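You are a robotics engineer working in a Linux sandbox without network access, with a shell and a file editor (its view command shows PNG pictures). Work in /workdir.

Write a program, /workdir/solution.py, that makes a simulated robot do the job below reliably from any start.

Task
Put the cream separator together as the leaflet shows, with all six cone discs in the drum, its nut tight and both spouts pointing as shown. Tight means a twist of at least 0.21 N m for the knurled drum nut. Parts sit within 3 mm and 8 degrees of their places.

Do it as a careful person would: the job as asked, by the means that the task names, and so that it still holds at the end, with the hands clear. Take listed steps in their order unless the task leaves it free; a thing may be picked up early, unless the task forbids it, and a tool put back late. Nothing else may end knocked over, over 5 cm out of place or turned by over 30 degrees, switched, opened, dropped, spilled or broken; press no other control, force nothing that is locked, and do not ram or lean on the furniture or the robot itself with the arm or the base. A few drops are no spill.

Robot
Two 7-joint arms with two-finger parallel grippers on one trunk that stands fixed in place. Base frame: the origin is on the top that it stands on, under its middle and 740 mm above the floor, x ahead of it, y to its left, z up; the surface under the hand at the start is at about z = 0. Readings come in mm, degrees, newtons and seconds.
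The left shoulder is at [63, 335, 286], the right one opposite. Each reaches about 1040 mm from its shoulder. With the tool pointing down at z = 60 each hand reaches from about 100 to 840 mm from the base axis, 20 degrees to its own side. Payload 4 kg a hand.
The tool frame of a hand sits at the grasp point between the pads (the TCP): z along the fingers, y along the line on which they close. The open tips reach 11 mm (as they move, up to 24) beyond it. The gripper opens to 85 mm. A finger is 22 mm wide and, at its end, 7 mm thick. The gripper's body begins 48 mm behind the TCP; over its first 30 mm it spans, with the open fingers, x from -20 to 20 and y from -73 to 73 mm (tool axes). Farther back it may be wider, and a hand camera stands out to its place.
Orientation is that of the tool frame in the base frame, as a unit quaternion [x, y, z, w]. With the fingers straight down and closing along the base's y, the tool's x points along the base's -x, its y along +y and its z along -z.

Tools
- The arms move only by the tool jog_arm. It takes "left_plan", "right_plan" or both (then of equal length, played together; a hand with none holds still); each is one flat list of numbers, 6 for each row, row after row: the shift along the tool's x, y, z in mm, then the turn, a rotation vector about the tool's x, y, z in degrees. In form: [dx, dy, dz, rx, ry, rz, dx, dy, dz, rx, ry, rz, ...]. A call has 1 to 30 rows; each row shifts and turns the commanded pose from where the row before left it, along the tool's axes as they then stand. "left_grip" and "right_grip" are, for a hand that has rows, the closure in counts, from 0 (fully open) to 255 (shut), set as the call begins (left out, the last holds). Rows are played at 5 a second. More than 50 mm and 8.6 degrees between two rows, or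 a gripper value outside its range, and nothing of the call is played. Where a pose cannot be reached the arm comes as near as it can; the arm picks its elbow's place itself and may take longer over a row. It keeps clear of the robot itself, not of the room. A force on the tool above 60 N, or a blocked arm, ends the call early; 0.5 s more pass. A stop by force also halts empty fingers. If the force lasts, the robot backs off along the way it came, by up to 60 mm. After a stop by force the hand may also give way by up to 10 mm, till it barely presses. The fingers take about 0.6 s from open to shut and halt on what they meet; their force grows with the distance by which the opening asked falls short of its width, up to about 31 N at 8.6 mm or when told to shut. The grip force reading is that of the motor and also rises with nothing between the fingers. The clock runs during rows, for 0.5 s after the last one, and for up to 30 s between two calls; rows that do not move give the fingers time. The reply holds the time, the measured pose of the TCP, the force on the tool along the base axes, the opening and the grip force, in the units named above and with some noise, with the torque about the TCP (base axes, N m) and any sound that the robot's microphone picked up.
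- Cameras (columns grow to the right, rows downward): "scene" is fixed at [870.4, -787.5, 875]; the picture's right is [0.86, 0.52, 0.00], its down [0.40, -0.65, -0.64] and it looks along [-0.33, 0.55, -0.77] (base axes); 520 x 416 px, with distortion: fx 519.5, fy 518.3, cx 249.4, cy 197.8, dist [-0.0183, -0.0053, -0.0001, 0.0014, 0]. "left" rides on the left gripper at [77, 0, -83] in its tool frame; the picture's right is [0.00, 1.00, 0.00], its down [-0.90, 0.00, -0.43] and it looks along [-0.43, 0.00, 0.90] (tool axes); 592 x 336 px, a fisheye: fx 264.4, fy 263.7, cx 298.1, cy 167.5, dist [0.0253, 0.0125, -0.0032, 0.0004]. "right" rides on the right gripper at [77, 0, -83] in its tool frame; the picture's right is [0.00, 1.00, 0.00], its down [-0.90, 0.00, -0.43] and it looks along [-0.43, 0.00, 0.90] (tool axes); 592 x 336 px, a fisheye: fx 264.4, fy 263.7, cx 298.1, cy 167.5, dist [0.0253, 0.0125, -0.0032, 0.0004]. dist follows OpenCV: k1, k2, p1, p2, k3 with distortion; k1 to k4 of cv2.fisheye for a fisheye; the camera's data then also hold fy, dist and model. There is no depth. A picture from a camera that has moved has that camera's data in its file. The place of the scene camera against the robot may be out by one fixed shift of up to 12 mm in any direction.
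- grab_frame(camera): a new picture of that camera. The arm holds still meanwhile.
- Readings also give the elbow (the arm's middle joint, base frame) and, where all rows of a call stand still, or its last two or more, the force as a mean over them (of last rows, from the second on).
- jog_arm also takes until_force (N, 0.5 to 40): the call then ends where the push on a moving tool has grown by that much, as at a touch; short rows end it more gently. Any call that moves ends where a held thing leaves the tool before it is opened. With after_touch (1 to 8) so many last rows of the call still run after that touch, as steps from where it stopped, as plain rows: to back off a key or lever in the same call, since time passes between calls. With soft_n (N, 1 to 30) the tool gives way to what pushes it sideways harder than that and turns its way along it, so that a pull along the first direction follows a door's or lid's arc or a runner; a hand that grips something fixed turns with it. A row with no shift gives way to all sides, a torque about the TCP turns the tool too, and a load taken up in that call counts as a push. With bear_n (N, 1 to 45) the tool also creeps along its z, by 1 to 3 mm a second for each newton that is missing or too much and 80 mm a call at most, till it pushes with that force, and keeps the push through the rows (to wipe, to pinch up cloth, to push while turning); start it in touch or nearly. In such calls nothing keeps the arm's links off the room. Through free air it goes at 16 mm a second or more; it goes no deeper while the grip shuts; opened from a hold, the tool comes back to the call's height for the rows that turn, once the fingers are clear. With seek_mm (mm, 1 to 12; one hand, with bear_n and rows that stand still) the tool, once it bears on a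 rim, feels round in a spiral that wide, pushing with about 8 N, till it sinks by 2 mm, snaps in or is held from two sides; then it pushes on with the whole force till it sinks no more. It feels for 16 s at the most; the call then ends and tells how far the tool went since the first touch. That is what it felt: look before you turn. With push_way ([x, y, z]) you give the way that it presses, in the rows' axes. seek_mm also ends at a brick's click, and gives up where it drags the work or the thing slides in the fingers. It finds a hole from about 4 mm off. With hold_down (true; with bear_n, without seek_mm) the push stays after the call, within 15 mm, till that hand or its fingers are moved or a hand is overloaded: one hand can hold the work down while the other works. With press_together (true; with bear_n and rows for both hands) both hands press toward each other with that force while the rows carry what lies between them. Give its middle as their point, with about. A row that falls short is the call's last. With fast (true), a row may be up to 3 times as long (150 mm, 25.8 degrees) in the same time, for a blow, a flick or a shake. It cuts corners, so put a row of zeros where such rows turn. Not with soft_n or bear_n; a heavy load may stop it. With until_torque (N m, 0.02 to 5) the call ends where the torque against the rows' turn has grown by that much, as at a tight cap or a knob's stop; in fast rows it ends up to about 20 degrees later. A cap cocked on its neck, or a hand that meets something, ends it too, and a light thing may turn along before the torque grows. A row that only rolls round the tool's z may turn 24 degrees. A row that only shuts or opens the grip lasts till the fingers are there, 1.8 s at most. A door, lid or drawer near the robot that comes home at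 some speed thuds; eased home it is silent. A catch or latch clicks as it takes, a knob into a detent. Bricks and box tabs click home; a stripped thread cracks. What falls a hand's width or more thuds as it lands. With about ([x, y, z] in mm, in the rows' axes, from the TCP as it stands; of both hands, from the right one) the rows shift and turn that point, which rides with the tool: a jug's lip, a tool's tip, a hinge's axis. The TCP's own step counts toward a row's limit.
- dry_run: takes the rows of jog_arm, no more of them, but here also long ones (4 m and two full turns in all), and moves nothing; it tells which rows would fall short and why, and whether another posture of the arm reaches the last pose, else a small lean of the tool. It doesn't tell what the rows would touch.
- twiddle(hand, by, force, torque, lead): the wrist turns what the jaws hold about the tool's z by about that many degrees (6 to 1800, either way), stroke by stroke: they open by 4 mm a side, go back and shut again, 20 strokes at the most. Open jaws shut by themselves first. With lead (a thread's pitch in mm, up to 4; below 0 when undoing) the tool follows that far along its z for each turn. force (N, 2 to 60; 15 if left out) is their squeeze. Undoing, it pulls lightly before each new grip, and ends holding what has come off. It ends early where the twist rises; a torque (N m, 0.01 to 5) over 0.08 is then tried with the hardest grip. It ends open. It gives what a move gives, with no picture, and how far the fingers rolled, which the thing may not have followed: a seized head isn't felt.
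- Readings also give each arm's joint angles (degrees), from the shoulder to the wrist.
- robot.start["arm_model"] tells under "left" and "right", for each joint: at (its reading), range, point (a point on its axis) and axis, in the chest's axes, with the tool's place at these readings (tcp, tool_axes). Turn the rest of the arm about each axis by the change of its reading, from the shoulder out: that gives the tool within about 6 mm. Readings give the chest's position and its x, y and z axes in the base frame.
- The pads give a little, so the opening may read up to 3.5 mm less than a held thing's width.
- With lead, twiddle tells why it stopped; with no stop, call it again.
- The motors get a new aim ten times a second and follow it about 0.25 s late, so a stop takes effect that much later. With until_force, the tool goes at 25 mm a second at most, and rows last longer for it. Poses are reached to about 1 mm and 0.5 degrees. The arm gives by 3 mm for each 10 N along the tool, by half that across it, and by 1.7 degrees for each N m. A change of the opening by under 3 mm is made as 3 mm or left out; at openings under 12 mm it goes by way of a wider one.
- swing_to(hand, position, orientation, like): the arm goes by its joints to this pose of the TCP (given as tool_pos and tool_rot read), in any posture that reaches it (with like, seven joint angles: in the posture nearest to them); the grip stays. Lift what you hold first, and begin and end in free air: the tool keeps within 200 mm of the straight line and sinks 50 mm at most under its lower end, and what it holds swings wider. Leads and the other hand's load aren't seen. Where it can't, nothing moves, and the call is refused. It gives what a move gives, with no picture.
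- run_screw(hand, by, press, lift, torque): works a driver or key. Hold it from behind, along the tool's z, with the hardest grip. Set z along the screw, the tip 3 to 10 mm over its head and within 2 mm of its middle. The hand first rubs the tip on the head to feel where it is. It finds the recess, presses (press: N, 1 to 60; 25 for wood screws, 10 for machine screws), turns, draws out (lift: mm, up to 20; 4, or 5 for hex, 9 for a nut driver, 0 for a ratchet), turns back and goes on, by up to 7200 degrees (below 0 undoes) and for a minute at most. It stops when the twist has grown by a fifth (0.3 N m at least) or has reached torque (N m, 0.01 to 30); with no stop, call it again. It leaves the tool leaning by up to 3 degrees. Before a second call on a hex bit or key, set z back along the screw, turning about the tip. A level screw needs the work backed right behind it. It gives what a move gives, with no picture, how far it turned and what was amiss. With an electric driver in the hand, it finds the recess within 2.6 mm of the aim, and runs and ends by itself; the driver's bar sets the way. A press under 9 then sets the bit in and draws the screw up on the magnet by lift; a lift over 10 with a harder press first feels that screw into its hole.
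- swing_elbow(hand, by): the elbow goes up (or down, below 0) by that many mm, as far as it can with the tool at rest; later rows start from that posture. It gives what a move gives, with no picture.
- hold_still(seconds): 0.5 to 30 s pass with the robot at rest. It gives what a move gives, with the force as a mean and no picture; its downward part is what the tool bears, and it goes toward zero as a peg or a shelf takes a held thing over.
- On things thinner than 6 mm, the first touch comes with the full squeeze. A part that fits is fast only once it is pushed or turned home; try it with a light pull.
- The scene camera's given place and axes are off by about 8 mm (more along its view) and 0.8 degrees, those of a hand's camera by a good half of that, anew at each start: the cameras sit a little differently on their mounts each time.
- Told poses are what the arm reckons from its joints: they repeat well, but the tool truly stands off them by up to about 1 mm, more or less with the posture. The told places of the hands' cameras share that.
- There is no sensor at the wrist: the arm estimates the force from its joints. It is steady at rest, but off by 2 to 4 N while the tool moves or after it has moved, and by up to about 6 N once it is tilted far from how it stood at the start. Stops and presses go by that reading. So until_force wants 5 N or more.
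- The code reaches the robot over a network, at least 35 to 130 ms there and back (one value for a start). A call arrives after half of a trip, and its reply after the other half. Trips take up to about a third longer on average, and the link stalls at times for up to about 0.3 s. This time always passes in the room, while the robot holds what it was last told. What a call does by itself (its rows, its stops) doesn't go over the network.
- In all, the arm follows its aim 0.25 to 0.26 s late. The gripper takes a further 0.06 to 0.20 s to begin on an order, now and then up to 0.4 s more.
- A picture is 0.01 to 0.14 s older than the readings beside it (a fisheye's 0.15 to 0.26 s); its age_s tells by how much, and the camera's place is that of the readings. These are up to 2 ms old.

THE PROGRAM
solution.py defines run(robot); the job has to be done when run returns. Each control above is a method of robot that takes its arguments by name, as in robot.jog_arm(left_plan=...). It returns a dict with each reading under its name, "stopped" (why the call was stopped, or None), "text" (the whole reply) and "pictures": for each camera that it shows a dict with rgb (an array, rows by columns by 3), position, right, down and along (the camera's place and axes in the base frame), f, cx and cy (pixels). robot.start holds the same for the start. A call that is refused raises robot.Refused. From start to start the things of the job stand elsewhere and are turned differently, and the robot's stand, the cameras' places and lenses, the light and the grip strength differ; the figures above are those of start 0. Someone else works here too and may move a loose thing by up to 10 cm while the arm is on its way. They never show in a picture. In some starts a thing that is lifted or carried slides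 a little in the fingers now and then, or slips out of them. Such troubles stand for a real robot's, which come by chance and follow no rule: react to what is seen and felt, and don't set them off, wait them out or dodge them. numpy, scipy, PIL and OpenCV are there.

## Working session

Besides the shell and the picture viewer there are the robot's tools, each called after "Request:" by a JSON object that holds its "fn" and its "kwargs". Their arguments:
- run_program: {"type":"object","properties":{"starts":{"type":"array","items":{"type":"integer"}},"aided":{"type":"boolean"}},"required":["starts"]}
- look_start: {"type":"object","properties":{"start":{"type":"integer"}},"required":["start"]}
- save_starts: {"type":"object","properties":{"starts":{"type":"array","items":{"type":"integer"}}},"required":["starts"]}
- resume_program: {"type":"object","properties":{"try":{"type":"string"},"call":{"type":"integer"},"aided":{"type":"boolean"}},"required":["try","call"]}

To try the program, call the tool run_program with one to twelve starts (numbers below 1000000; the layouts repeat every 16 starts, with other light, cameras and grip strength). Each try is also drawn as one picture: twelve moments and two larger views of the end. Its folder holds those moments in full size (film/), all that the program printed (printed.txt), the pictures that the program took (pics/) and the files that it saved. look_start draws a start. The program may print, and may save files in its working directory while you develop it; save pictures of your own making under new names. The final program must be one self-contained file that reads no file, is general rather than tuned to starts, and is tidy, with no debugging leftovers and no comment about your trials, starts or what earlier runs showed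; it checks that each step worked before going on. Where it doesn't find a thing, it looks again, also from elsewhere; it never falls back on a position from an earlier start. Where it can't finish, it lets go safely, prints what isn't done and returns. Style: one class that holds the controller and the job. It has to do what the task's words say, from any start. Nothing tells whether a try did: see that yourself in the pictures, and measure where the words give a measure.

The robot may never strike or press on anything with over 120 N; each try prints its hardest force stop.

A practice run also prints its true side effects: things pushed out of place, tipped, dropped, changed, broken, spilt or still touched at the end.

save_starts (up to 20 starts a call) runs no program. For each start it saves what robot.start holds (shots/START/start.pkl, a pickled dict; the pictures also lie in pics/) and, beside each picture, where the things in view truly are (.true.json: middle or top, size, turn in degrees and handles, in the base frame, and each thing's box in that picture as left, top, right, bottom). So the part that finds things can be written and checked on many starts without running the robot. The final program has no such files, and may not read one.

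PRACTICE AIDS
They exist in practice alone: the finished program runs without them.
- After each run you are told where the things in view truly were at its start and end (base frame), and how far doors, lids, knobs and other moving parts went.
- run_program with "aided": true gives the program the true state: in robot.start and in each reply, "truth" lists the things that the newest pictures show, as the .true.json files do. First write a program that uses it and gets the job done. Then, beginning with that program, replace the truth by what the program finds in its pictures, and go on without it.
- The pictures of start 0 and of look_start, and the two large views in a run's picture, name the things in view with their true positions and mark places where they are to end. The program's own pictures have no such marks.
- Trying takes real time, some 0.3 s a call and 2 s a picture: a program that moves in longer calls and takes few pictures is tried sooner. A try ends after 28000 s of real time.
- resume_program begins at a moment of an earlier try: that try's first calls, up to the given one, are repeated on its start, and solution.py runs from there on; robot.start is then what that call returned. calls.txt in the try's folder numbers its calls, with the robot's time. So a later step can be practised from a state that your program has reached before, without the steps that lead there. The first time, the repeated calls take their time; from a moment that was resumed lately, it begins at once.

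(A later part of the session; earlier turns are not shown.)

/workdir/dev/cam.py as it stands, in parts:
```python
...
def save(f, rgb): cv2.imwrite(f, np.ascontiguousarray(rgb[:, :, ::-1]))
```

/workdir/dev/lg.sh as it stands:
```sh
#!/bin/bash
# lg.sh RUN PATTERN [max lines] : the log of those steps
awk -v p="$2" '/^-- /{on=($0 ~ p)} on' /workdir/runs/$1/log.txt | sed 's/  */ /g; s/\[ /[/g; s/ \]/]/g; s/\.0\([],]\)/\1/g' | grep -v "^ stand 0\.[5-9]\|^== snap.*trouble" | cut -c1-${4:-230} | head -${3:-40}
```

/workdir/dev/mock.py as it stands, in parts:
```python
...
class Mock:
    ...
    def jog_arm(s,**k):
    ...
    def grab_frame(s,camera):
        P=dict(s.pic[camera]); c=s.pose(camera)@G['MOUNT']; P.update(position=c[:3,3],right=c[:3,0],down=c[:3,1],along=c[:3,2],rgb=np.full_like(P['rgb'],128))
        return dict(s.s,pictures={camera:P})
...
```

```bash
cd /workdir/dev; ./lg.sh 041_start81 . 200 200 | grep -v "unfold\|^ fit\|^ push\|^ moved\|^ \['T\|^ \[\]"
```

```text
-- 0 skim milk spout
 plan left merit 46.5 wide 85 grip 79.4/62.5 lean 0 [628.6 201.3 85.2] z[-0. 0.] yaw -15.0
 picked l pos [628.5, 201.1, 117.7] open 77.6 21.1 q [-4, 51, -35, 70, 30, 66, -17] elb -28 n 39
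 held 0.58 d [0.1 0.1 -0.4] [0.1 -0.5 -0.4] open 77.6 p0041_l_skim_milk_spout ['T[570, -98, 242] y89.0 t0 z[208, 276]'] [551. -84.2 207.8]
 DROP lower skim milk spout [547. -85. 179.]
Trying again: the part was dropped on purpose.
 trouble l pos [546.7, -85.3, 254.3] open 85.2 0.1 q [34, 52, -22, 36, 18, 93, -81] elb -6 n 45
-- 0 skim milk spout
 HUNT [547. -85. 179.]
 anyhow e18 0.85 [388. -91. 29.] tilt 180
 anyhow e10 0.74 [388. -92. 28.] tilt 180
 found [387.6 -91.7 67.2] z[0.1 0.1] yaw -155.9 tilt 180 []
 plan right merit -156.5 wide 23 grip 5/3.5 lean 120 [346. -106.5 81.4] z[31.3 -38.5] yaw 128.9
 held 0.72 d [0.3 0.2 -0.8] [-0.2 0.4 0.5] open 2.8 p0068_r_skim_milk_spout ['T[367, -100, 66] y74.0 t180 z[31, 100]'] [389.2 -92.5 99.]
 picked r pos [348, -108.1, 113.5] open 2.8 16.3 q [70, 50, -6, 106, 50, 77, 16] elb -1 n 68
 SET DOWN
 place [350. -50. 32.5] z[38.5 -18.2] yaw 75.1 tilt 48 tool [349.3 -3.6 33.1] z[49.2 -23.1] yaw -24.4
Trying again: the skim milk spout needs another grip.
 trouble r pos [293.5, 22.5, 45.8] open 16.8 0.1 q [102, 68, 12, 96, 49, 71, -158] elb -3 n 72
-- 0 skim milk spout
 HUNT [350. -50. 32.]
 anyhow e18 0.80 [386. -20. 44.] tilt 90
 anyhow e10 0.82 [386. -21. 43.] tilt 90
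 found [348.1 -30.3 43.3] z[55.5 14.4] yaw 104.6 tilt 90 ['T[375, 0, 37] y-75.0 t90 z[-37, 111]']
 plan left merit -91.1 wide 27 grip 8.9/61 lean 40 [418.1 29. 47.] z[-41.5 -14.8] yaw -172.5
Trying again: the skim milk spout does not show between the fingers.
 trouble l pos [416.6, 29.7, 79.1] open 7.6 20.4 q [-4, 85, -76, 64, 30, 92, 113] elb -148 n 97
-- 0 skim milk spout
 SET DOWN
 plan right merit 52.3 wide 85 grip 79.4/62.5 lean 0 [400. -75. 75.4] z[0. -0.] yaw 65.0
 place [400. -75. 0.] z[0. 0.] yaw 140.0 tilt 0 tool [361.2 -65.2 82.8] z[15.6 33.3] yaw -115.1
 ![101] stopped in row 6 (left hand): touch
Trying again: the skim milk spout needs another grip.
 trouble l pos [345.9, -97.7, 125.7] open 20.8 0.1 q [57, 63, -36, 57, 51, 105, 24] elb -26 n 103
-- 0 skim milk spout
 HUNT [400. -75. 0.]
 anyhow e18 0.80 [403. -79. 41.] tilt 0
 anyhow e10 0.81 [403. -79. 39.] tilt 0
 found [403.1 -78.9 0.3] z[-0.1 0.] yaw 136.5 tilt 0 ['T[384, -65, 34] y-94.0 t0 z[0, 68]']
 plan right merit 52.4 wide 85 grip 79.4/62.5 lean 0 [403. -78.8 75.7] z[0.1 -0.] yaw 61.5
 picked r pos [401.9, -78.1, 108.1] open 78.8 20.3 q [16, 34, -28, 106, 21, 45, 4] elb -12 n 130
 held 0.65 d [-0.1 -0.1 0.1] [0.2 -0.5 -0.] open 78.8 p0132_r_skim_milk_spout ['T[570, -100, 243] y89.0 t0 z[209, 277]'] [551.3 -85.2 209.]
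 check 0.97 [0.1 0.7 -0.] z[0.4 -0.2] yaw 0.4 misfit 0.8 p0137_r_skim_milk_spout ['T[570, -98, 134] y89.0 t0 z[100, 168]']
== snap 137 t=417.2 cpu=145 skim milk spout
-- 1 cream spout
 plan right merit 53.4 wide 27 grip 8.9/29 lean 0 [551.7 134.1 63.4] z[0. -0.] yaw 46.5
 picked r pos [551.3, 133.8, 95.7] open 8.8 20.6 q [37, 63, -19, 42, 18, 76, -6] elb -6 n 143
 ![145] heard: thud
 DROP carry cream spout [533. 60. 155.]
Trying again: the part was dropped on purpose.
 trouble r pos [548.9, 24.1, 208.5] open 23.2 0.1 q [28, 46, -17, 57, 12, 78, -20] elb -4 n 145
-- 1 cream spout
 HUNT [533. 60. 155.]
 anyhow e18 0.76 [562. 20. 27.] tilt 3
 anyhow e10 0.77 [561. 19. 26.] tilt 3
 found [561.9 20.2 3.4] z[-1.6 -2.7] yaw 63.6 tilt 3 ['T[573, 39, 25] y114.0 t3 z[-1, 50]']
 plan right merit 48.0 wide 18 grip 8.9/29 lean 0 [547.9 54.9 58.3] z[1.6 2.7] yaw 18.5
 picked r pos [545.8, 53.6, 89.2] open 9.2 21.0 q [30, 52, -14, 66, 11, 59, -26] elb -4 n 171
 ![172] stopped in row 4 (right hand): the held thing left the tool; the commanded pose is now the measured one
Trying again: the right arm was stopped on its way.
 trouble r pos [545.6, 54.6, 235.9] open 0.0 16.5 q [31, 45, -16, 52, 10, 80, -25] elb -4 n 172
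-- 1 cream spout
 HUNT [560. 20. 181.]
 anyhow e18 0.74 [440. 49. 30.] tilt 7
 anyhow e10 0.74 [440. 49. 29.] tilt 8
 found [439.8 51.8 6.5] z[-0.6 -7.5] yaw 36.0 tilt 8 ['T[459, 61, 28] y86.0 t7 z[-1, 57]']
 plan left merit 53.2 wide 27 grip 8.9/29 lean 0 [407.6 21.9 56.3] z[0.6 7.5] yaw -53.5
 picked l pos [406.9, 16.8, 88.4] open 8.8 20.2 q [25, 43, -32, 93, 32, 57, -17] elb -21 n 197
 held 0.55 d [1.1 0.7 0.2] [-0.1 -0.5 1.9] open 8.8 p0199_l_cream_spout ['T[570, -73, 231] y87.0 t0 z[210, 252]'] [550.3 -85.4 210.]
 stand 0.47 d [1.7 -0.2 0.2] yaw 89.3 ['T[550, -74, 62] y89.0 t0 z[0, 124]']
 held 0.58 d [0. 0. -0.] [0. -0. 0.] open 8.8 p0201_l_cream_spout ['T[570, -70, 223] y90.0 t0 z[202, 245]'] [551.4 -83.5 202.]
 stand 0.49 d [-0.1 -0. 0.] yaw 89.4 ['T[550, -74, 62] y89.0 t0 z[0, 124]']
 check 0.53 [-0. 0.1 0.4] z[0.1 0.1] yaw 0.4 misfit 0.5 p0207_l_cream_spout ['T[570, -71, 183] y90.0 t0 z[162, 204]']
== snap 207 t=595.2 cpu=198 cream spout
-- 2 float chamber
 plan left merit 53.2 wide 27 grip 8.9/24 lean 0 [600.7 311.8 58.7] z[-0. -0.] yaw 0.0
 picked l pos [601, 312.2, 91] open 8.8 21.0 q [-11, 46, -23, 82, 20, 55, -17] elb -13 n 213
 held 0.52 d [-0.7 -0.6 -0.4] [0.8 -0.7 -0.1] open 8.8 p0215_l_float_chamber ['T[552, -84, 242] y-160.0 t1 z[220, 264]'] [552. -83.1 221.4]
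 DROP lower float chamber [550. -86. 210.]
Trying again: the part was dropped on purpose.
 trouble l pos [517.2, -106.9, 258.1] open 22.8 0.1 q [32, 52, -37, 40, 27, 92, 0] elb -18 n 219
-- 2 float chamber
 HUNT [550. -86. 210.]
 anyhow e18 0.57 [491. 91. 48.] tilt 72
 anyhow e18 0.58 [606. 91. 45.] tilt 72
 anyhow e18 0.44 [471. 47. 49.] tilt 72
 anyhow e18 0.61 [540. 91. 45.] tilt 72
 anyhow e10 0.26 [532. 100. 48.] tilt 102
 anyhow e10 0.17 [610. 95. 46.] tilt 77
 anyhow e10 0.20 [491. 80. 58.] tilt 75
 anyhow e36 0.77 [550. -84. 217.] tilt 0
 found [549.7 -84.1 198.7] z[0.1 -0.2] yaw 0.2 tilt 0 ['T[550, -85, 219] y-160.0 t0 z[198, 240]']
 check 0.55 [-0.4 0.2 -0.] z[-0. -0.] yaw 0.0 misfit 0.4 p0261_r_float_chamber ['T[550, -85, 219] y-160.0 t0 z[198, 240]']
== snap 261 t=733.1 cpu=255 float chamber
-- 3 float
 plan right merit 53.4 wide 29 grip 11.4/15 lean 0 [414.4 -362.2 49.7] z[0. -0.] yaw 0.0
 picked r pos [414.6, -363.1, 81.8] open 11.2 21.0 q [-1, 27, 4, 121, -3, 31, 9] elb -1 n 267
 held 0.62 d [0.2 -0.4 -0.] [0.3 0.3 -0.] open 11.2 p0269_r_float ['T[550, -84, 270] y-116.0 t0 z[256, 284]'] [550.1 -83.1 255.8]
 DROP lower float [551. -83. 240.]
Trying again: the part was dropped on purpose.
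 trouble r pos [550.5, -82.4, 279.4] open 25.6 0.0 q [25, 34, -3, 63, 2, 82, -1] elb 0 n 273
-- 3 float
 HUNT [551. -83. 240.]
 anyhow e18 0.34 [521. -129. 31.] tilt 83
 anyhow e18 0.39 [502. -50. 21.] tilt 136
 anyhow e18 0.37 [604. -53. 27.] tilt 162
 anyhow e18 0.38 [487. -83. 34.] tilt 80
 anyhow e18 0.30 [752. -98. 20.] tilt 63
 anyhow e18 0.31 [752. -94. 20.] tilt 63
 anyhow e10 0.39 [502. -48. 27.] tilt 134
 anyhow e10 0.48 [490. -81. 28.] tilt 101
 anyhow e10 0.52 [605. -49. 23.] tilt 166
 anyhow e36 0.76 [550. -84. 222.] tilt 1
 found [550.2 -84.4 210.] z[0.3 0.8] yaw 0.1 tilt 1 ['T[550, -86, 224] y-116.0 t0 z[210, 238]']
 check 0.63 [-0.1 -0.1 0.3] z[0.1 -0.1] yaw -0.0 misfit 0.4 p0314_r_float ['T[550, -86, 224] y-116.0 t0 z[210, 238]']
== snap 314 t=886.0 cpu=302 float
-- 4 milk tank
 plan left merit 52.4 wide 24 grip 5.5/60 lean 6 [342.5 440.8 81.] z[10.9 -11.7] yaw 15.3
 picked l pos [342.9, 441.7, 112.1] open 5.6 18.9 q [-71, 24, -41, 131, 0, 26, 19] elb -16 n 323
 DROP carry milk tank [524. -16. 263.]
Trying again: the part was dropped on purpose.
 trouble l pos [529.1, 57.3, 346] open 20.0 0.1 q [7, 34, -39, 59, 16, 87, -34] elb -16 n 325
-- 4 milk tank
 HUNT [524. -16. 263.]
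 anyhow e18 0.22 [526. 144. 68.] tilt 86
 anyhow e18 0.29 [440. 161. 66.] tilt 128
 anyhow e18 0.26 [568. 146. 88.] tilt 86
 anyhow e18 0.35 [549. 94. 56.] tilt 64
```

```bash
cd /workdir/dev; sed -n 40,56p ../runs/041_start80/calls.txt | tr '\n' ';'; echo; cat p4_arm.py; cat p2_shapes.py
```

```text
40 110.6 s jog_arm;41 110.7 s grab_frame;42 111.8 s jog_arm;43 114.0 s jog_arm;44 115.1 s jog_arm;45 116.5 s jog_arm;46 117.4 s jog_arm;47 120.2 s jog_arm;48 120.2 s grab_frame;49 121.3 s jog_arm;50 123.5 s jog_arm;51 124.4 s jog_arm;52 125.4 s jog_arm;53 126.3 s jog_arm;54 128.2 s jog_arm;55 129.9 s jog_arm;56 131.2 s jog_arm;

# ---------------------------------------------------------------------------------- the arms

HANDS = ('right', 'left')
SIDE = {'right': -1, 'left': 1}
SHOULDER = {hand: np.array([62, 335 * SIDE[hand], 286.0]) for hand in HANDS}
UPPER_ARM, FOREARM, HAND = 421, 314, 310
FELL_SHORT = ('out of reach', 'would meet', 'was blocked', 'leant on')


def elbow_for(hand, tool):
    """The highest place of the elbow for a tool pose, and the wrist's place."""
    wrist = tool[:3, 3] - HAND * tool[:3, 2]
    span = wrist - SHOULDER[hand]
    length = norm(span)
    along = min((length ** 2 + UPPER_ARM ** 2 - FOREARM ** 2) / (2 * length), UPPER_ARM)
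    upward = unit(Z - span * span[2] / length ** 2)
    return (SHOULDER[hand] + along * span / length + np.sqrt(UPPER_ARM ** 2 - along ** 2) * upward,
            wrist)


def slack(hand, tool):
    """How far the arm stays within its limits at a tool pose, roughly in degrees."""
    elbow, wrist = elbow_for(hand, tool)
    length = norm(wrist - SHOULDER[hand])
    forearm = (wrist - elbow) @ tool[:3, :3]
    bend = angle_between(forearm, Z)
    twist = abs(bearing(forearm)) if tool[2, 2] < -0.75 else 0
    return min((724 - length) / 2, (length - 260) / 2, 113 - bend, bend - 12, 160 - twist)


def outward(hand, place):
    """The bearing of a place from the shoulder: the yaw at which the wrist is least twisted."""
    return bearing(place - SHOULDER[hand])


def within_reach(hand, tool, limit):
    """The tool's pose, drawn toward the middle of the arm's range by up to limit if it lies beyond."""
    for _ in range(limit // 3):
        if slack(hand, tool) > 0:
            break
        toward = SHOULDER[hand] + 480 * heading(outward(hand, tool[:3, 3])) - tool[:3, 3]
        tool = shift(3 * unit(toward * (1, 1, 0))) @ tool
    return tool


def straight_way(hand, start, goal, step):
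    """Poses from start to goal, one for each row; the wrist turns the way round that it can."""
    def coordinates(tool):
        lean = swing(-Z, tool[:3, 2])
        middle = outward(hand, elbow_for(hand, tool)[1])
        yaw = bearing((turn(-lean) @ tool)[:3, 0])
        return np.r_[tool[:3, 3], lean, middle + wrap(yaw - middle)]

    first = coordinates(start)
    change = coordinates(goal) - first
    turning = norm(change[3:6]) + abs(change[6])
    count = max(1, int(np.ceil(max(norm(change[:3]) / step, turning / 8.2))))
    return [shift(c[:3]) @ turn(c[3:6]) @ pointing_down(c[6])
            for c in first + np.outer(np.arange(1, count + 1) / count, change)]


def rows_along(poses):
    return [np.r_[change[:3, 3], rotation_vector(change)]
            for change in (inverse(a) @ b for a, b in zip(poses, poses[1:]))]


def rolls(angle):
    """Rows that turn the tool about its own axis."""
    count = int(abs(angle) // 20) + 1
    return [np.r_[0, 0, 0, 0, 0, angle / count]] * count


def arm_points(hand, tool):
    """Points along the underside of the upper arm and the forearm."""
    elbow, wrist = elbow_for(hand, tool)
    return np.vstack([np.linspace(SHOULDER[hand], elbow, 24)[4:], np.linspace(elbow, wrist, 12)]) - 58 * Z


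def hand_boxes(opening):
    """Boxes round one half of the hand, its camera and the wrist: two corners and a spacing of points."""
    tip, half = tip_reach(opening), opening / 2
    return [((-11, half, tip - 12), (11, half + 7, tip), 5),
            ((-14, half, tip - 30), (14, half + 15, tip - 12), 9),
            ((-20, half, -48), (20, half + 28, tip - 30), 13),
            ((-20, 0, -78), (20, 50 + 0.27 * opening, -48), 14),
            ((40, 0, -100), (92, 15, -66), 15),
            ((-40, 0, -100), (40, 40, -78), 16), ((-44, 0, -310), (44, 44, -140), 30)]


@functools.lru_cache(32)
def hand_points(opening):
    """Points all over the hand, in the tool's frame."""
    points = np.vstack([
        np.stack(np.meshgrid(*(np.linspace(a, b, int((b - a) / step) + 2) for a, b in zip(low, high))),
                 -1).reshape(-1, 3) for low, high, step in hand_boxes(opening)])
    return np.vstack([points, points * (1, -1, 1)])


def fouls(opening, points):
    """Whether the hand, coming in along its fingers, meets one of these points in the tool's frame."""
    points = np.c_[points[:, 0], np.abs(points[:, 1]), points[:, 2]]
    return any(((points[:, :2] > low[:2]).all(1) & (points < high).all(1)).any()
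               for low, high, _ in hand_boxes(opening))

# ---------------------------------------------------------------------------------- the parts

def cup(paint, height, floor=()):
    """The wall that both spouts and the float chamber share: a skirt below and a lip on top."""
    return solid(paint, [(40.3, 0), (43.7, 0), (43.7, height - 6), (39.7, height - 6),
                         (39.7, height - 1), (39.2, height - 0.4), (36.2, height - 0.4),
                         (36.2, height - 10), (40.3, height - 10), *floor])


def pipe(paint, height):
    return rod(paint, 7.9, 0, 59.5, at=(42, 0, height), axis=(1, 0, -0.18))


SHAPES = {
    'stand': [block('red', 59.5, 74.8, 2.5, 10, rounding=24),
              solid('red', [(0, 10), (44.7, 10), (35.5, 22), (33.5, 28), (32.5, 38), (32.5, 93.6),
                            (46, 93.6), (46, 99.6), (39.6, 99.6), (39.6, 104.4), (37.5, 106.5),
                            (0, 106.5)]),
              rod('pale', 9.1, 106.5, 111.7), block('pale', 3.8, 3.8, 111.7, 123.3),
              rod('red', 16, 28, 50, at=(0, 0, 74.4), axis=X),
              block('pale', 4.3, 4.3, 50, 81.8, at=(0, 0, 74.4), axis=X)],
    'crank': [block('red', 10.5, 10.5, 0, 24.7, rounding=1.3),
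              block('red', 25.6, 6.8, 17, 24.8, at=(36.2, 0, 0)),
              solid('black', [(0, 24.8), (6.6, 24.8), (10.7, 31.5), (10.7, 63.8), (6.7, 69),
                              (0, 69)], at=(54, 0, 0))],
    'drum bottom': [solid('pale', [(0, 0), (15, 0), (15, 8), (29, 8), (29, 16), (11, 18),
                                   (11, 31.5), (8, 31.5), (8, 79.7), (6, 83), (0, 83)])],
    'sealing ring': [solid('black', [(24, 0), (29, 0), (29, 4), (24, 4)])],
    'cone disc': [solid('pale', [(22, 0), (24, 0), (24, 1.8), (12.6, 16), (8.6, 16), (8.6, 13.5),
                                  (11, 13.5)])],
    'drum hood': [solid('pale', [(26, 0), (29.1, 0), (29.1, 28.8), (15.6, 45.3), (15.6, 49.2),
                                  (8.6, 49.2), (8.6, 45), (12, 45), (26, 27)])],
    'drum nut': [solid('yellow', [(8.3, 0), (14.1, 0), (14.1, 12), (8.3, 12)])],
    'skim milk spout': [cup('blue', 68), pipe('blue', 43.6)],
    'cream spout': [cup('yellow', 42, [(40.3, 14), (17.9, 27), (17.9, 25), (40.3, 12)]),
                    pipe('yellow', 20)],
    'float chamber': [cup('pale', 42, [(40.3, 11.7), (26.9, 11.7), (26.9, 16.7), (23, 16.7),
                                        (23, 11.7), (0, 11.7), (0, 9), (40.3, 9)])],
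    'float': [solid('red', [(0, 0), (19, 0), (22, 2.6), (22, 10.8), (5.7, 12.4), (5.7, 27),
                            (4.5, 28), (0, 28)])],
    'milk tank': [solid('pale', [(40.3, 0), (43.6, 0), (43.6, 8.6), (66.5, 43.5), (70.3, 53),
                                  (74, 85), (70.6, 85), (67.2, 54), (63.5, 44.5), (42.1, 11.7),
                                  (0, 11.7), (0, 9), (40.3, 9)]),
                  solid('pale', [(5.8, 11.7), (10, 11.7), (10, 29), (5.8, 29)])],
    'tap': [solid('black', [(0, 74.7), (7, 74.7), (10.8, 77.7), (10.8, 90.8), (8.8, 92.8),
                            (0, 92.8)]),
            rod('pale', 4.7, 0, 74.7)],
    'plinth': [rod('wood', 26.2, -12, 0)],
    'holder': [rod('wood', 14.2, 0, 22)],
    'peg': [solid('wood', [(0, -11), (14, -11), (14, 0), (7.5, 0), (7.5, 23), (0, 23)])],
    'rack': [block('wood', 160, 125, 0, 10, rounding=12)],
    'tray': [block('wood', 165, 155, 0, 10, rounding=12)],
    'leaflet': [block('pale', 160, 210, -1, 0, at=(-93, 0, 131), axis=(131, 0, 93))],
}
ON_RACK = [('rack', np.eye(4)),
           *((kind, shift(-40, 0, 22)) for kind in ('plinth', 'sealing ring')),
           *((kind, shift(-120, 85, 10)) for kind in ('holder', 'tap')),
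           *((kind, shift(x, y, 21)) for x in (40, 120) for y in (85, 0, -85)
             for kind in ('peg', 'cone disc'))]
SHAPES['full rack'] = merged((SHAPES[kind], pose) for kind, pose in ON_RACK)
BOARDS, POSTS = ('rack', 'tray'), ('plinth', 'holder', 'peg')
FIXTURES = ('stand', 'full rack', 'tray', 'leaflet')


def tip_reach(opening):
    """How far the fingertips stand beyond the tool's centre point at this opening."""
    return np.sqrt(57.15 ** 2 - (opening / 2 - 5) ** 2) - 32.5


PAD = block('black', 11, 3.35, -36.4, 0, rounding=0.3)
KNUCKLE = block('black', 20, 18, -70, -27)


def fingers(tool, opening, piece=PAD):
    """Both pads, or both knuckles, as bodies."""
    aside = opening / 2 + piece.core[1] + piece.profile[1, 0] + (0.3 if piece is PAD else 2)
    return [([piece], tool @ shift(0, side * aside, tip_reach(opening))) for side in (-1, 1)]
```

```bash
cd /workdir/dev; ./lg.sh 041_start81 "tank|tap" 200 200 | grep -v "unfold\|^ fit\|^ push\|^ moved\|^ \[\]" | tail -n +10; cat p3c_fallen.py
```

```text
 anyhow e18 0.22 [526. 144. 68.] tilt 86
 anyhow e18 0.29 [440. 161. 66.] tilt 128
 anyhow e18 0.26 [568. 146. 88.] tilt 86
 anyhow e18 0.35 [549. 94. 56.] tilt 64
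 anyhow e18 0.27 [491. 124. 91.] tilt 94
 anyhow e18 0.22 [440. 131. 66.] tilt 68
 anyhow e10 0.23 [551. 103. 73.] tilt 78
 anyhow e36 0.34 [550. -85. 222.] tilt 164
 anyhow e18 0.78 [470. 374. 41.] tilt 1
 anyhow e10 0.81 [471. 374. 41.] tilt 0
 found [471.1 373.6 9.5] z[0.1 0.1] yaw -0.3 tilt 0 ['T[471, 373, 53] y-20.0 t0 z[10, 95]']
 plan left merit 52.7 wide 24 grip 5.5/60 lean 6 [452.2 304.2 94.1] z[1.6 6.] yaw -15.3
 picked l pos [452.4, 304, 126.2] open 3.2 16.7 q [-8, 27, -23, 112, 23, 44, -14] elb -7 n 381
 held 0.46 d [-4.6 -1.5 -1.3] [1. -2. -0.5] open 3.2 p0383_l_milk_tank ['T[546, -81, 298] y-71.0 t2 z[253, 343]'] [547.8 -79.9 255.1]
 check 0.74 [1.9 1.1 -0.3] z[-0.1 0.3] yaw 0.0 misfit 2.3 p0389_l_milk_tank ['T[549, -83, 277] y-71.0 t0 z[234, 319]']
== snap 389 t=1103.4 cpu=402 milk tank
-- 5 tap
 plan right merit 47.4 wide 40 grip 21.6/77 lean 8 [442.9 -227.7 112.3] z[7.7 2.] yaw 14.5
 picked r pos [443.1, -228, 144.6] open 21.2 20.4 q [24, 19, 11, 118, -6, 34, 5] elb -1 n 397
 held 0.58 d [-1.6 0.1 -0.1] [-0. -0. -0.] open 21.2 p0399_r_tap [] [549.6 -85.9 278.2]
 held 0.54 d [-0. 0. 0.] [-0. -0. -0.] open 21.2 p0402_r_tap [] [548.8 -81.5 270.7]
 DROP lower tap [546. -83. 261.]
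Trying again: the part was dropped on purpose.
 trouble r pos [547.9, -82.5, 364.1] open 35.2 0.1 q [32, 26, 9, 61, -4, 83, 3] elb 0 n 404
-- 5 tap
 HUNT [546. -83. 261.]
 anyhow e18 0.28 [485. -38. 322.] tilt 95
 anyhow e18 0.34 [438. 63. 20.] tilt 78
 anyhow e18 0.34 [549. 44. 35.] tilt 73
 anyhow e18 0.33 [474. 68. 52.] tilt 43
 anyhow e18 0.42 [622. 101. 26.] tilt 108
 anyhow e18 0.36 [669. 101. 27.] tilt 110
 anyhow e10 0.23 [631. 104. 7.] tilt 94
 anyhow e10 0.27 [671. 91. 9.] tilt 90
 anyhow e10 0.20 [546. 45. 32.] tilt 70
 anyhow e36 0.69 [548. -82. 303.] tilt 1
 found [548.7 -82.9 245.7] z[-0.9 0.6] yaw 0.1 tilt 1 []
 check 0.61 [-0.2 0.2 -0.] z[-0.9 0.3] yaw 0.0 misfit 1.0 p0443_r_tap []
== snap 443 t=1230.3 cpu=446 tap
The separator is put together.


# ---------------------------------------------------------------------------------- fallen parts

TILTS_AT_REST = {'crank': (90, -90), 'drum bottom': (0, 30, 108), 'sealing ring': (0, 22),
                 'cone disc': (0, 35, 126, 150, 180), 'drum hood': (0, 90, 126, 180),
                 'drum nut': (0, 90), 'float': (0, 20, 134), 'milk tank': (0, 20, 61, 180),
                 'tap': (85,)}
REVERSIBLE = ('sealing ring', 'drum nut')
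ANYHOW = (5, 5, 4, 10, 10, 10)


def main_body(kind):
    """A part's shape without a pipe, if it has one."""
    return SHAPES[kind][:1] if 'spout' in kind else SHAPES[kind]


def middle_of(kind, pose):
    return apply(pose, skin_of(main_body(kind)).mean(0))


def fallen_attitudes(kind):
    """The ways in which a part may lie after a fall, as candidates wants them."""
    spacing = 6 if kind in ('crank', 'drum bottom', 'tap') else 15
    centred = shift(-middle_of(kind, np.eye(4)))
    return [(resting(kind, turn(X * tilt) @ centred, floor), range(0, 360, spacing if tilt % 180 else 360))
            for tilt in TILTS_AT_REST.get(kind, (0, 20, 90, 160, 180)) for floor in (0, 10)]


def all_attitudes(kind):
    """Attitudes of a part whose axis points evenly in all directions."""
    if kind == 'crank':
        return [turn(Z * yaw) @ turn(X * side) for side in (90, -90) for yaw in range(0, 360, 6)]
    heights = np.linspace(1, -1, 200)[:101 if kind in REVERSIBLE else None]
    return [turn(swing(Z, np.sqrt(1 - z * z) * heading(137.5 * k) + z * Z)) for k, z in enumerate(heights)]


def softened(view):
    gradients = [1.8 * cv2.GaussianBlur(gradient, (0, 0), 1.5) for gradient in view.gradients]
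    return SimpleNamespace(**{**vars(view), 'gradients': gradients})


def rough_poses(views, kind, place, extent, supports):
    """For each attitude, where a part fits best near a place when it lies on one of the height maps."""
    shape, views, fits = main_body(kind), [softened(view) for view in views], []
    skin = np.random.default_rng(0).permutation(skin_of(shape))[:250]
    across = grid(*[(extent, 2 if extent < 15 else 3)] * 2, (0, 1))
    for attitude in all_attitudes(kind):
        pose = shift(place * (1, 1, 0)) @ attitude @ shift(-skin.mean(0))
        points = (apply(pose, skin) + across[:, None]).reshape(-1, 3)
        lifts = [(heights[cells_of(points)] - points[:, 2]).reshape(len(across), -1).max(1).round()
                 for heights in supports]
        offsets = np.unique(np.vstack([across + np.outer(lift, Z) for lift in lifts]), axis=0)
        level = Z * np.median(offsets[:, 2])
        scores = slide(views, shape, shift(level) @ pose, offsets - level)
        fits.append((shift(offsets[scores.argmax()]) @ pose, scores.max()))
    return [pose for pose, _ in ranked(fits)]


def credibility(views, shape, pose, others):
    """From 0, for a pose that the views don't cover or that is a known twin's, to 1."""
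    for other, place in others:
        least = 2.3 if place[2, 3] > 100 else 10
        if other is shape and norm((pose - place)[:3, 3]) < least:
            return 0
    shares = [len(traced(view, shape, pose, others)[0]) / len(outline(shape, pose, view.pose[:3, 3])[0])
              for view in views]
    return min(1.7 * np.mean(shares), 1)


def fit_anyhow(views, kind, place, extent, supports, others):
    """The pose near a place, in whatever attitude, in which a part fits the views best, and its score."""
    def fitted(shape, poses, reaches):
        fits = [rated(views, shape, pose, ANYHOW, others, reaches) for pose in poses]
        return ranked((pose, score * credibility(views, shape, pose, others)) for pose, score in fits)

    body = main_body(kind)
    flip = turn(X * 180, Z * skin_of(body)[:, 2].max() / 2)
    fits = fitted(body, rough_poses(views, kind, place, extent, supports)[:24], (6, 4, 3))
    poses = [pose for pose, _ in fits[:4]]
    fits = fitted(body, poses + [pose @ flip for pose in poses[:2]], (4, 3, 2))
    if 'spout' in kind:
        fits = fitted(SHAPES[kind], [aimed(views[:2], kind, pose, others)[0] for pose, _ in fits], (3, 2))
    pose, score = fits[0]
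    return pose @ flip if kind in REVERSIBLE and pose[2, 2] < 0 else pose, score
```

```bash
cd /workdir/dev; cat > ../solution.py <<'E'
def run(robot):
    s = robot.start
    print(s['left_opening'], s['left_finger_force'], s['left_force'], s['text'][-300:] if 'truth' not in s['text'] else '')
    for k in range(3):
        r = robot.jog_arm(left_plan=[0]*6)
        print(r['left_opening'], r['left_finger_force'], r['left_force'])
    robot.grab_frame(camera='left')
E
```

```text
(no output)
```

Request:
{"fn": "resume_program", "kwargs": {"try": "041_start80", "call": 35}}

```text
start 80: the program ran to its end; ended at 103 s after 4 calls; force stops 0; side effects: cs skim is still touched; picture: runs/042_start80/film.png
truly, at the start (base frame, mm): separator stand middle [526.0, -179.0, 62.0], turned 91.0 degrees; crank middle [452.0, 44.0, 21.0], turned 87.0 degrees; drum bottom middle [411.0, -549.0, 42.0], turned 146.0 degrees; sealing ring middle [500.0, -405.0, 24.0], turned 91.0 degrees; cone disc middle [661.0, -488.0, 29.0], turned 91.0 degrees; cone disc middle [660.0, -403.0, 29.0], turned 91.0 degrees; cone disc middle [659.0, -318.0, 29.0], turned 91.0 degrees; cone disc middle [581.0, -489.0, 29.0], turned 91.0 degrees; cone disc middle [580.0, -404.0, 29.0], turned 91.0 degrees; cone disc middle [579.0, -319.0, 29.0], turned 91.0 degrees; drum hood middle [676.0, -172.0, 25.0], turned 36.0 degrees; skim milk spout middle [662.0, 62.0, 44.0], turned 37.0 degrees; cream spout middle [558.0, 73.0, 31.0], turned 137.0 degrees; float chamber middle [665.0, 268.0, 31.0], turned 156.0 degrees; float middle [494.0, -491.0, 24.0], turned 74.0 degrees; milk tank middle [460.0, 302.0, 51.0], turned -130.0 degrees
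truly, at the end (base frame, mm): separator stand middle [526.0, -179.0, 62.0], turned 91.0 degrees; crank middle [452.0, 44.0, 21.0], turned 87.0 degrees; drum bottom middle [411.0, -549.0, 42.0], turned 146.0 degrees; sealing ring middle [500.0, -405.0, 24.0], turned 91.0 degrees; cone disc middle [661.0, -488.0, 29.0], turned 91.0 degrees; cone disc middle [660.0, -403.0, 29.0], turned 91.0 degrees; cone disc middle [659.0, -318.0, 29.0], turned 91.0 degrees; cone disc middle [581.0, -489.0, 29.0], turned 91.0 degrees; cone disc middle [580.0, -404.0, 29.0], turned 91.0 degrees; cone disc middle [579.0, -319.0, 29.0], turned 91.0 degrees; drum hood middle [676.0, -172.0, 25.0], turned 36.0 degrees; skim milk spout middle [664.0, 64.0, 44.0], turned 38.0 degrees; cream spout middle [558.0, 73.0, 31.0], turned 137.0 degrees; float chamber middle [665.0, 268.0, 31.0], turned 156.0 degrees; float middle [494.0, -491.0, 24.0], turned 74.0 degrees; milk tank middle [460.0, 302.0, 51.0], turned -130.0 degrees
12.7 21.2 [0.6, 0.3, 2.4] t_opening: 85.2
right_finger_force: 0.0
right_joint angles: [-3.9, 16.8, 16.8, 88.2, -4.7, 75.6, 21.0]
right_elbow: [183.0, -344.0, 688.0]
left joints allow a turn about the tool's z of: [200.0, -190.0]
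chest position: [0.0, 0.1, 285.9]
chest axes: [[1.0, 0.0, 0.0], [0.0, 1.0, 0.0], [0.0, 0.0, 1.0]]
12.7 21.7 [1.2, 0.6, 2.6]
12.7 22.1 [1.3, 0.7, 2.7]
12.7 22.1 [1.3, 0.8, 2.9]
```

```bash
cd /workdir; ls runs/042_start80/pics | tail -4; python3 -c "
from PIL import Image; import glob
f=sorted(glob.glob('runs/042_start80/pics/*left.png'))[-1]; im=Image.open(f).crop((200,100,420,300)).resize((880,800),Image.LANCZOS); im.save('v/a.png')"
```

```text
050_left.json
050_left.png
```

View /workdir/v/a.png

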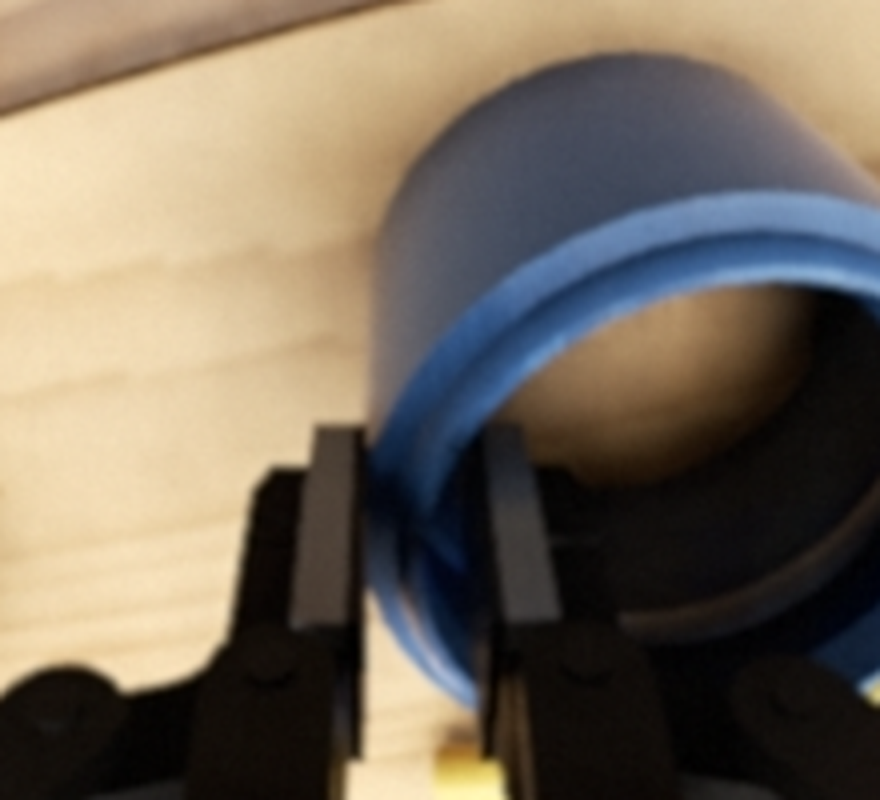

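```bash
cd /workdir/dev; mkdir -p old/c9; cp p*.py x_debug.py old/c9/; cat p1_geom.py | sed -n 1,233p | grep -n "^def \|^[A-Z_]* =" ; grep -n "^def \|^[A-Z_]* =" p3_vision.py p3b_search.py; sed -n '/^def height_map/,/^def headroom/p;/^def headroom/,/^$/p' p1_geom.py p3*.py; sed -n '/^def resting/,/^$/p;/^def is_tipped/,/^$/p;/^def rests/,/^def /p' p3b_search.py p1_geom.py
```

```text
20:def dot(a, b):
24:def norm(v):
28:def unit(v):
32:def wrap(angle):
36:def heading(angle):
40:def bearing(v):
44:def angle_between(a, b):
48:def shift(*offset):
54:def turn(vector, about=(0, 0, 0)):
62:def rotation_vector(pose):
66:def swing(a, b):
74:def inverse(pose):
78:def apply(pose, points):
82:def tilt_of(pose):
86:def grid(*ranges):
92:def pointing_down(yaw):
99:def solid(paint, profile, core=(0, 0), at=(0, 0, 0), axis=Z):
149:def rod(paint, radius, low, high, **where):
153:def block(paint, half_x, half_y, low, high, rounding=0.8, **where):
157:def inside(piece, points):
166:def hidden(points, eye, bodies):
184:def outline(shape, pose, eye, others=()):
207:def merged(bodies):
213:def skin_of(shape):
217:def gap(shape, pose, other):
223:def raised(pose, height):
227:def surface(piece, pose, count):
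p3_vision.py:4:def project(view, points):
p3_vision.py:18:def in_picture(view, pixels, margin=3):
p3_vision.py:25:def sample(image, pixels):
p3_vision.py:31:def edge_strength(view, pixels, normals):
p3_vision.py:40:def traced(view, shape, pose, others=()):
p3_vision.py:49:def edges_near(view, shape, pose, reach, others=()):
p3_vision.py:65:def motion_rows(edges, frame):
p3_vision.py:71:def motion(step):
p3_vision.py:75:def align(rows, edges, reach, spread, wanted):
p3_vision.py:92:def refine(views, shape, pose, spread, others=(), reaches=(5, 3, 2), frame=None):
p3_vision.py:110:def slide(views, shape, pose, offsets, others=()):
p3_vision.py:124:CAMERA_PITCH = 25.5
p3_vision.py:125:MOUNT = shift(77, 0, -83) @ turn(-Y * CAMERA_PITCH) @ turn(Z * 90)
p3_vision.py:128:def make_view(picture, camera_pose, tool=None, opening=85):
p3_vision.py:139:def told_pose(picture):
p3_vision.py:147:def without_hand(view):
p3_vision.py:151:def mount_from_pads(views):
p3_vision.py:159:def calibrate(views, stand, mount):
p3b_search.py:4:DIRECTIONS = 8
p3b_search.py:5:PAINTS = ('red', 'blue', 'yellow', 'black', 'pale')
p3b_search.py:10:def cells_of(points):
p3b_search.py:15:def height_map(bodies, margin):
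p3b_search.py:25:def headroom(heights, tool, points):
p3b_search.py:31:def tones(image):
p3b_search.py:37:def paint_shares(view, colours):
p3b_search.py:48:def open_pixels(view, bodies):
p3b_search.py:60:def layers_of(views, bodies):
p3b_search.py:94:def painted(shape, pose, eye, others=()):
p3b_search.py:106:def candidates(layer, shape, attitudes, free, count=8):
p3b_search.py:140:def paint_match(views, shape, pose, others=()):
p3b_search.py:153:def own_up(pose):
p3b_search.py:159:def resting(kind, pose, floor=0):
p3b_search.py:163:def attitudes(kind):
p3b_search.py:177:def rests(shape, pose, ground):
p3b_search.py:198:def is_tipped(pose):
p3b_search.py:202:def nearest_views(views, pose, count=2):
p3b_search.py:206:def other_attitudes(views, kind, guess, others):
p3b_search.py:217:def best_of(*fits):
p3b_search.py:221:def ranked(fits):
p3b_search.py:225:def rated(views, shape, pose, spread, others, reaches=(4, 3, 2)):
p3b_search.py:231:def best_fit(views, kind, guesses, ground, others):
p3b_search.py:246:def nudged(views, shape, pose, others, offsets, turns=((0, 0, 0),)):
p3b_search.py:254:def aimed(views, kind, pose, others):
def height_map(bodies, margin):
    """The height of the bodies over the table top, each grown sideways by the margin."""
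    heights = np.zeros(MAP_SIZE, np.float32)
    for shape, pose in bodies:
        points = apply(pose, skin_of(shape))
        np.maximum.at(heights, cells_of(points), points[:, 2])
    size = 2 * round(margin / CELL) + 1
    return cv2.dilate(heights, cv2.getStructuringElement(cv2.MORPH_ELLIPSE, (size, size)))


def headroom(heights, tool, points):
def headroom(heights, tool, points):
    """How far the points, which ride with the tool, stay above everything beneath them."""
    points = apply(tool, points)
    return (points[:, 2] - heights[cells_of(points)]).min()

def resting(kind, pose, floor=0):
    return raised(pose, floor - apply(pose, skin_of(SHAPES[kind]))[:, 2].min())

def rests(shape, pose, ground):
    """The ways in which a shape can rest about there: as given, level, or over a board's edge."""
    skin = skin_of(shape)
    pivot = apply(pose, skin.mean(0))

    def lowered(attitude):
        return raised(attitude, -headroom(ground, attitude, skin))

    level = lowered(turn(swing(own_up(pose), Z), pivot) @ pose)
    found = [pose] + [level] * bool(np.abs(level - pose).max() > 0.6 or is_tipped(pose))
    points = apply(level, skin)
    borne = points[:, 2] < ground[cells_of(points)] + 6
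    if points[:, 2].min() > 0.5 and not ground[cells_of(points)].all():
        away = unit((pivot - points[borne].mean(0)) * (1, 1, 0))
        for tilt in range(2, 40, 2):
            tipped = lowered(turn(np.cross(Z, away) * tilt, pivot) @ level)
            if apply(tipped, skin)[:, 2].min() < 0.5:
                return [*found, tipped]
    return found


def is_tipped(pose):
def is_tipped(pose):
    return angle_between(own_up(pose), Z) > 1
```

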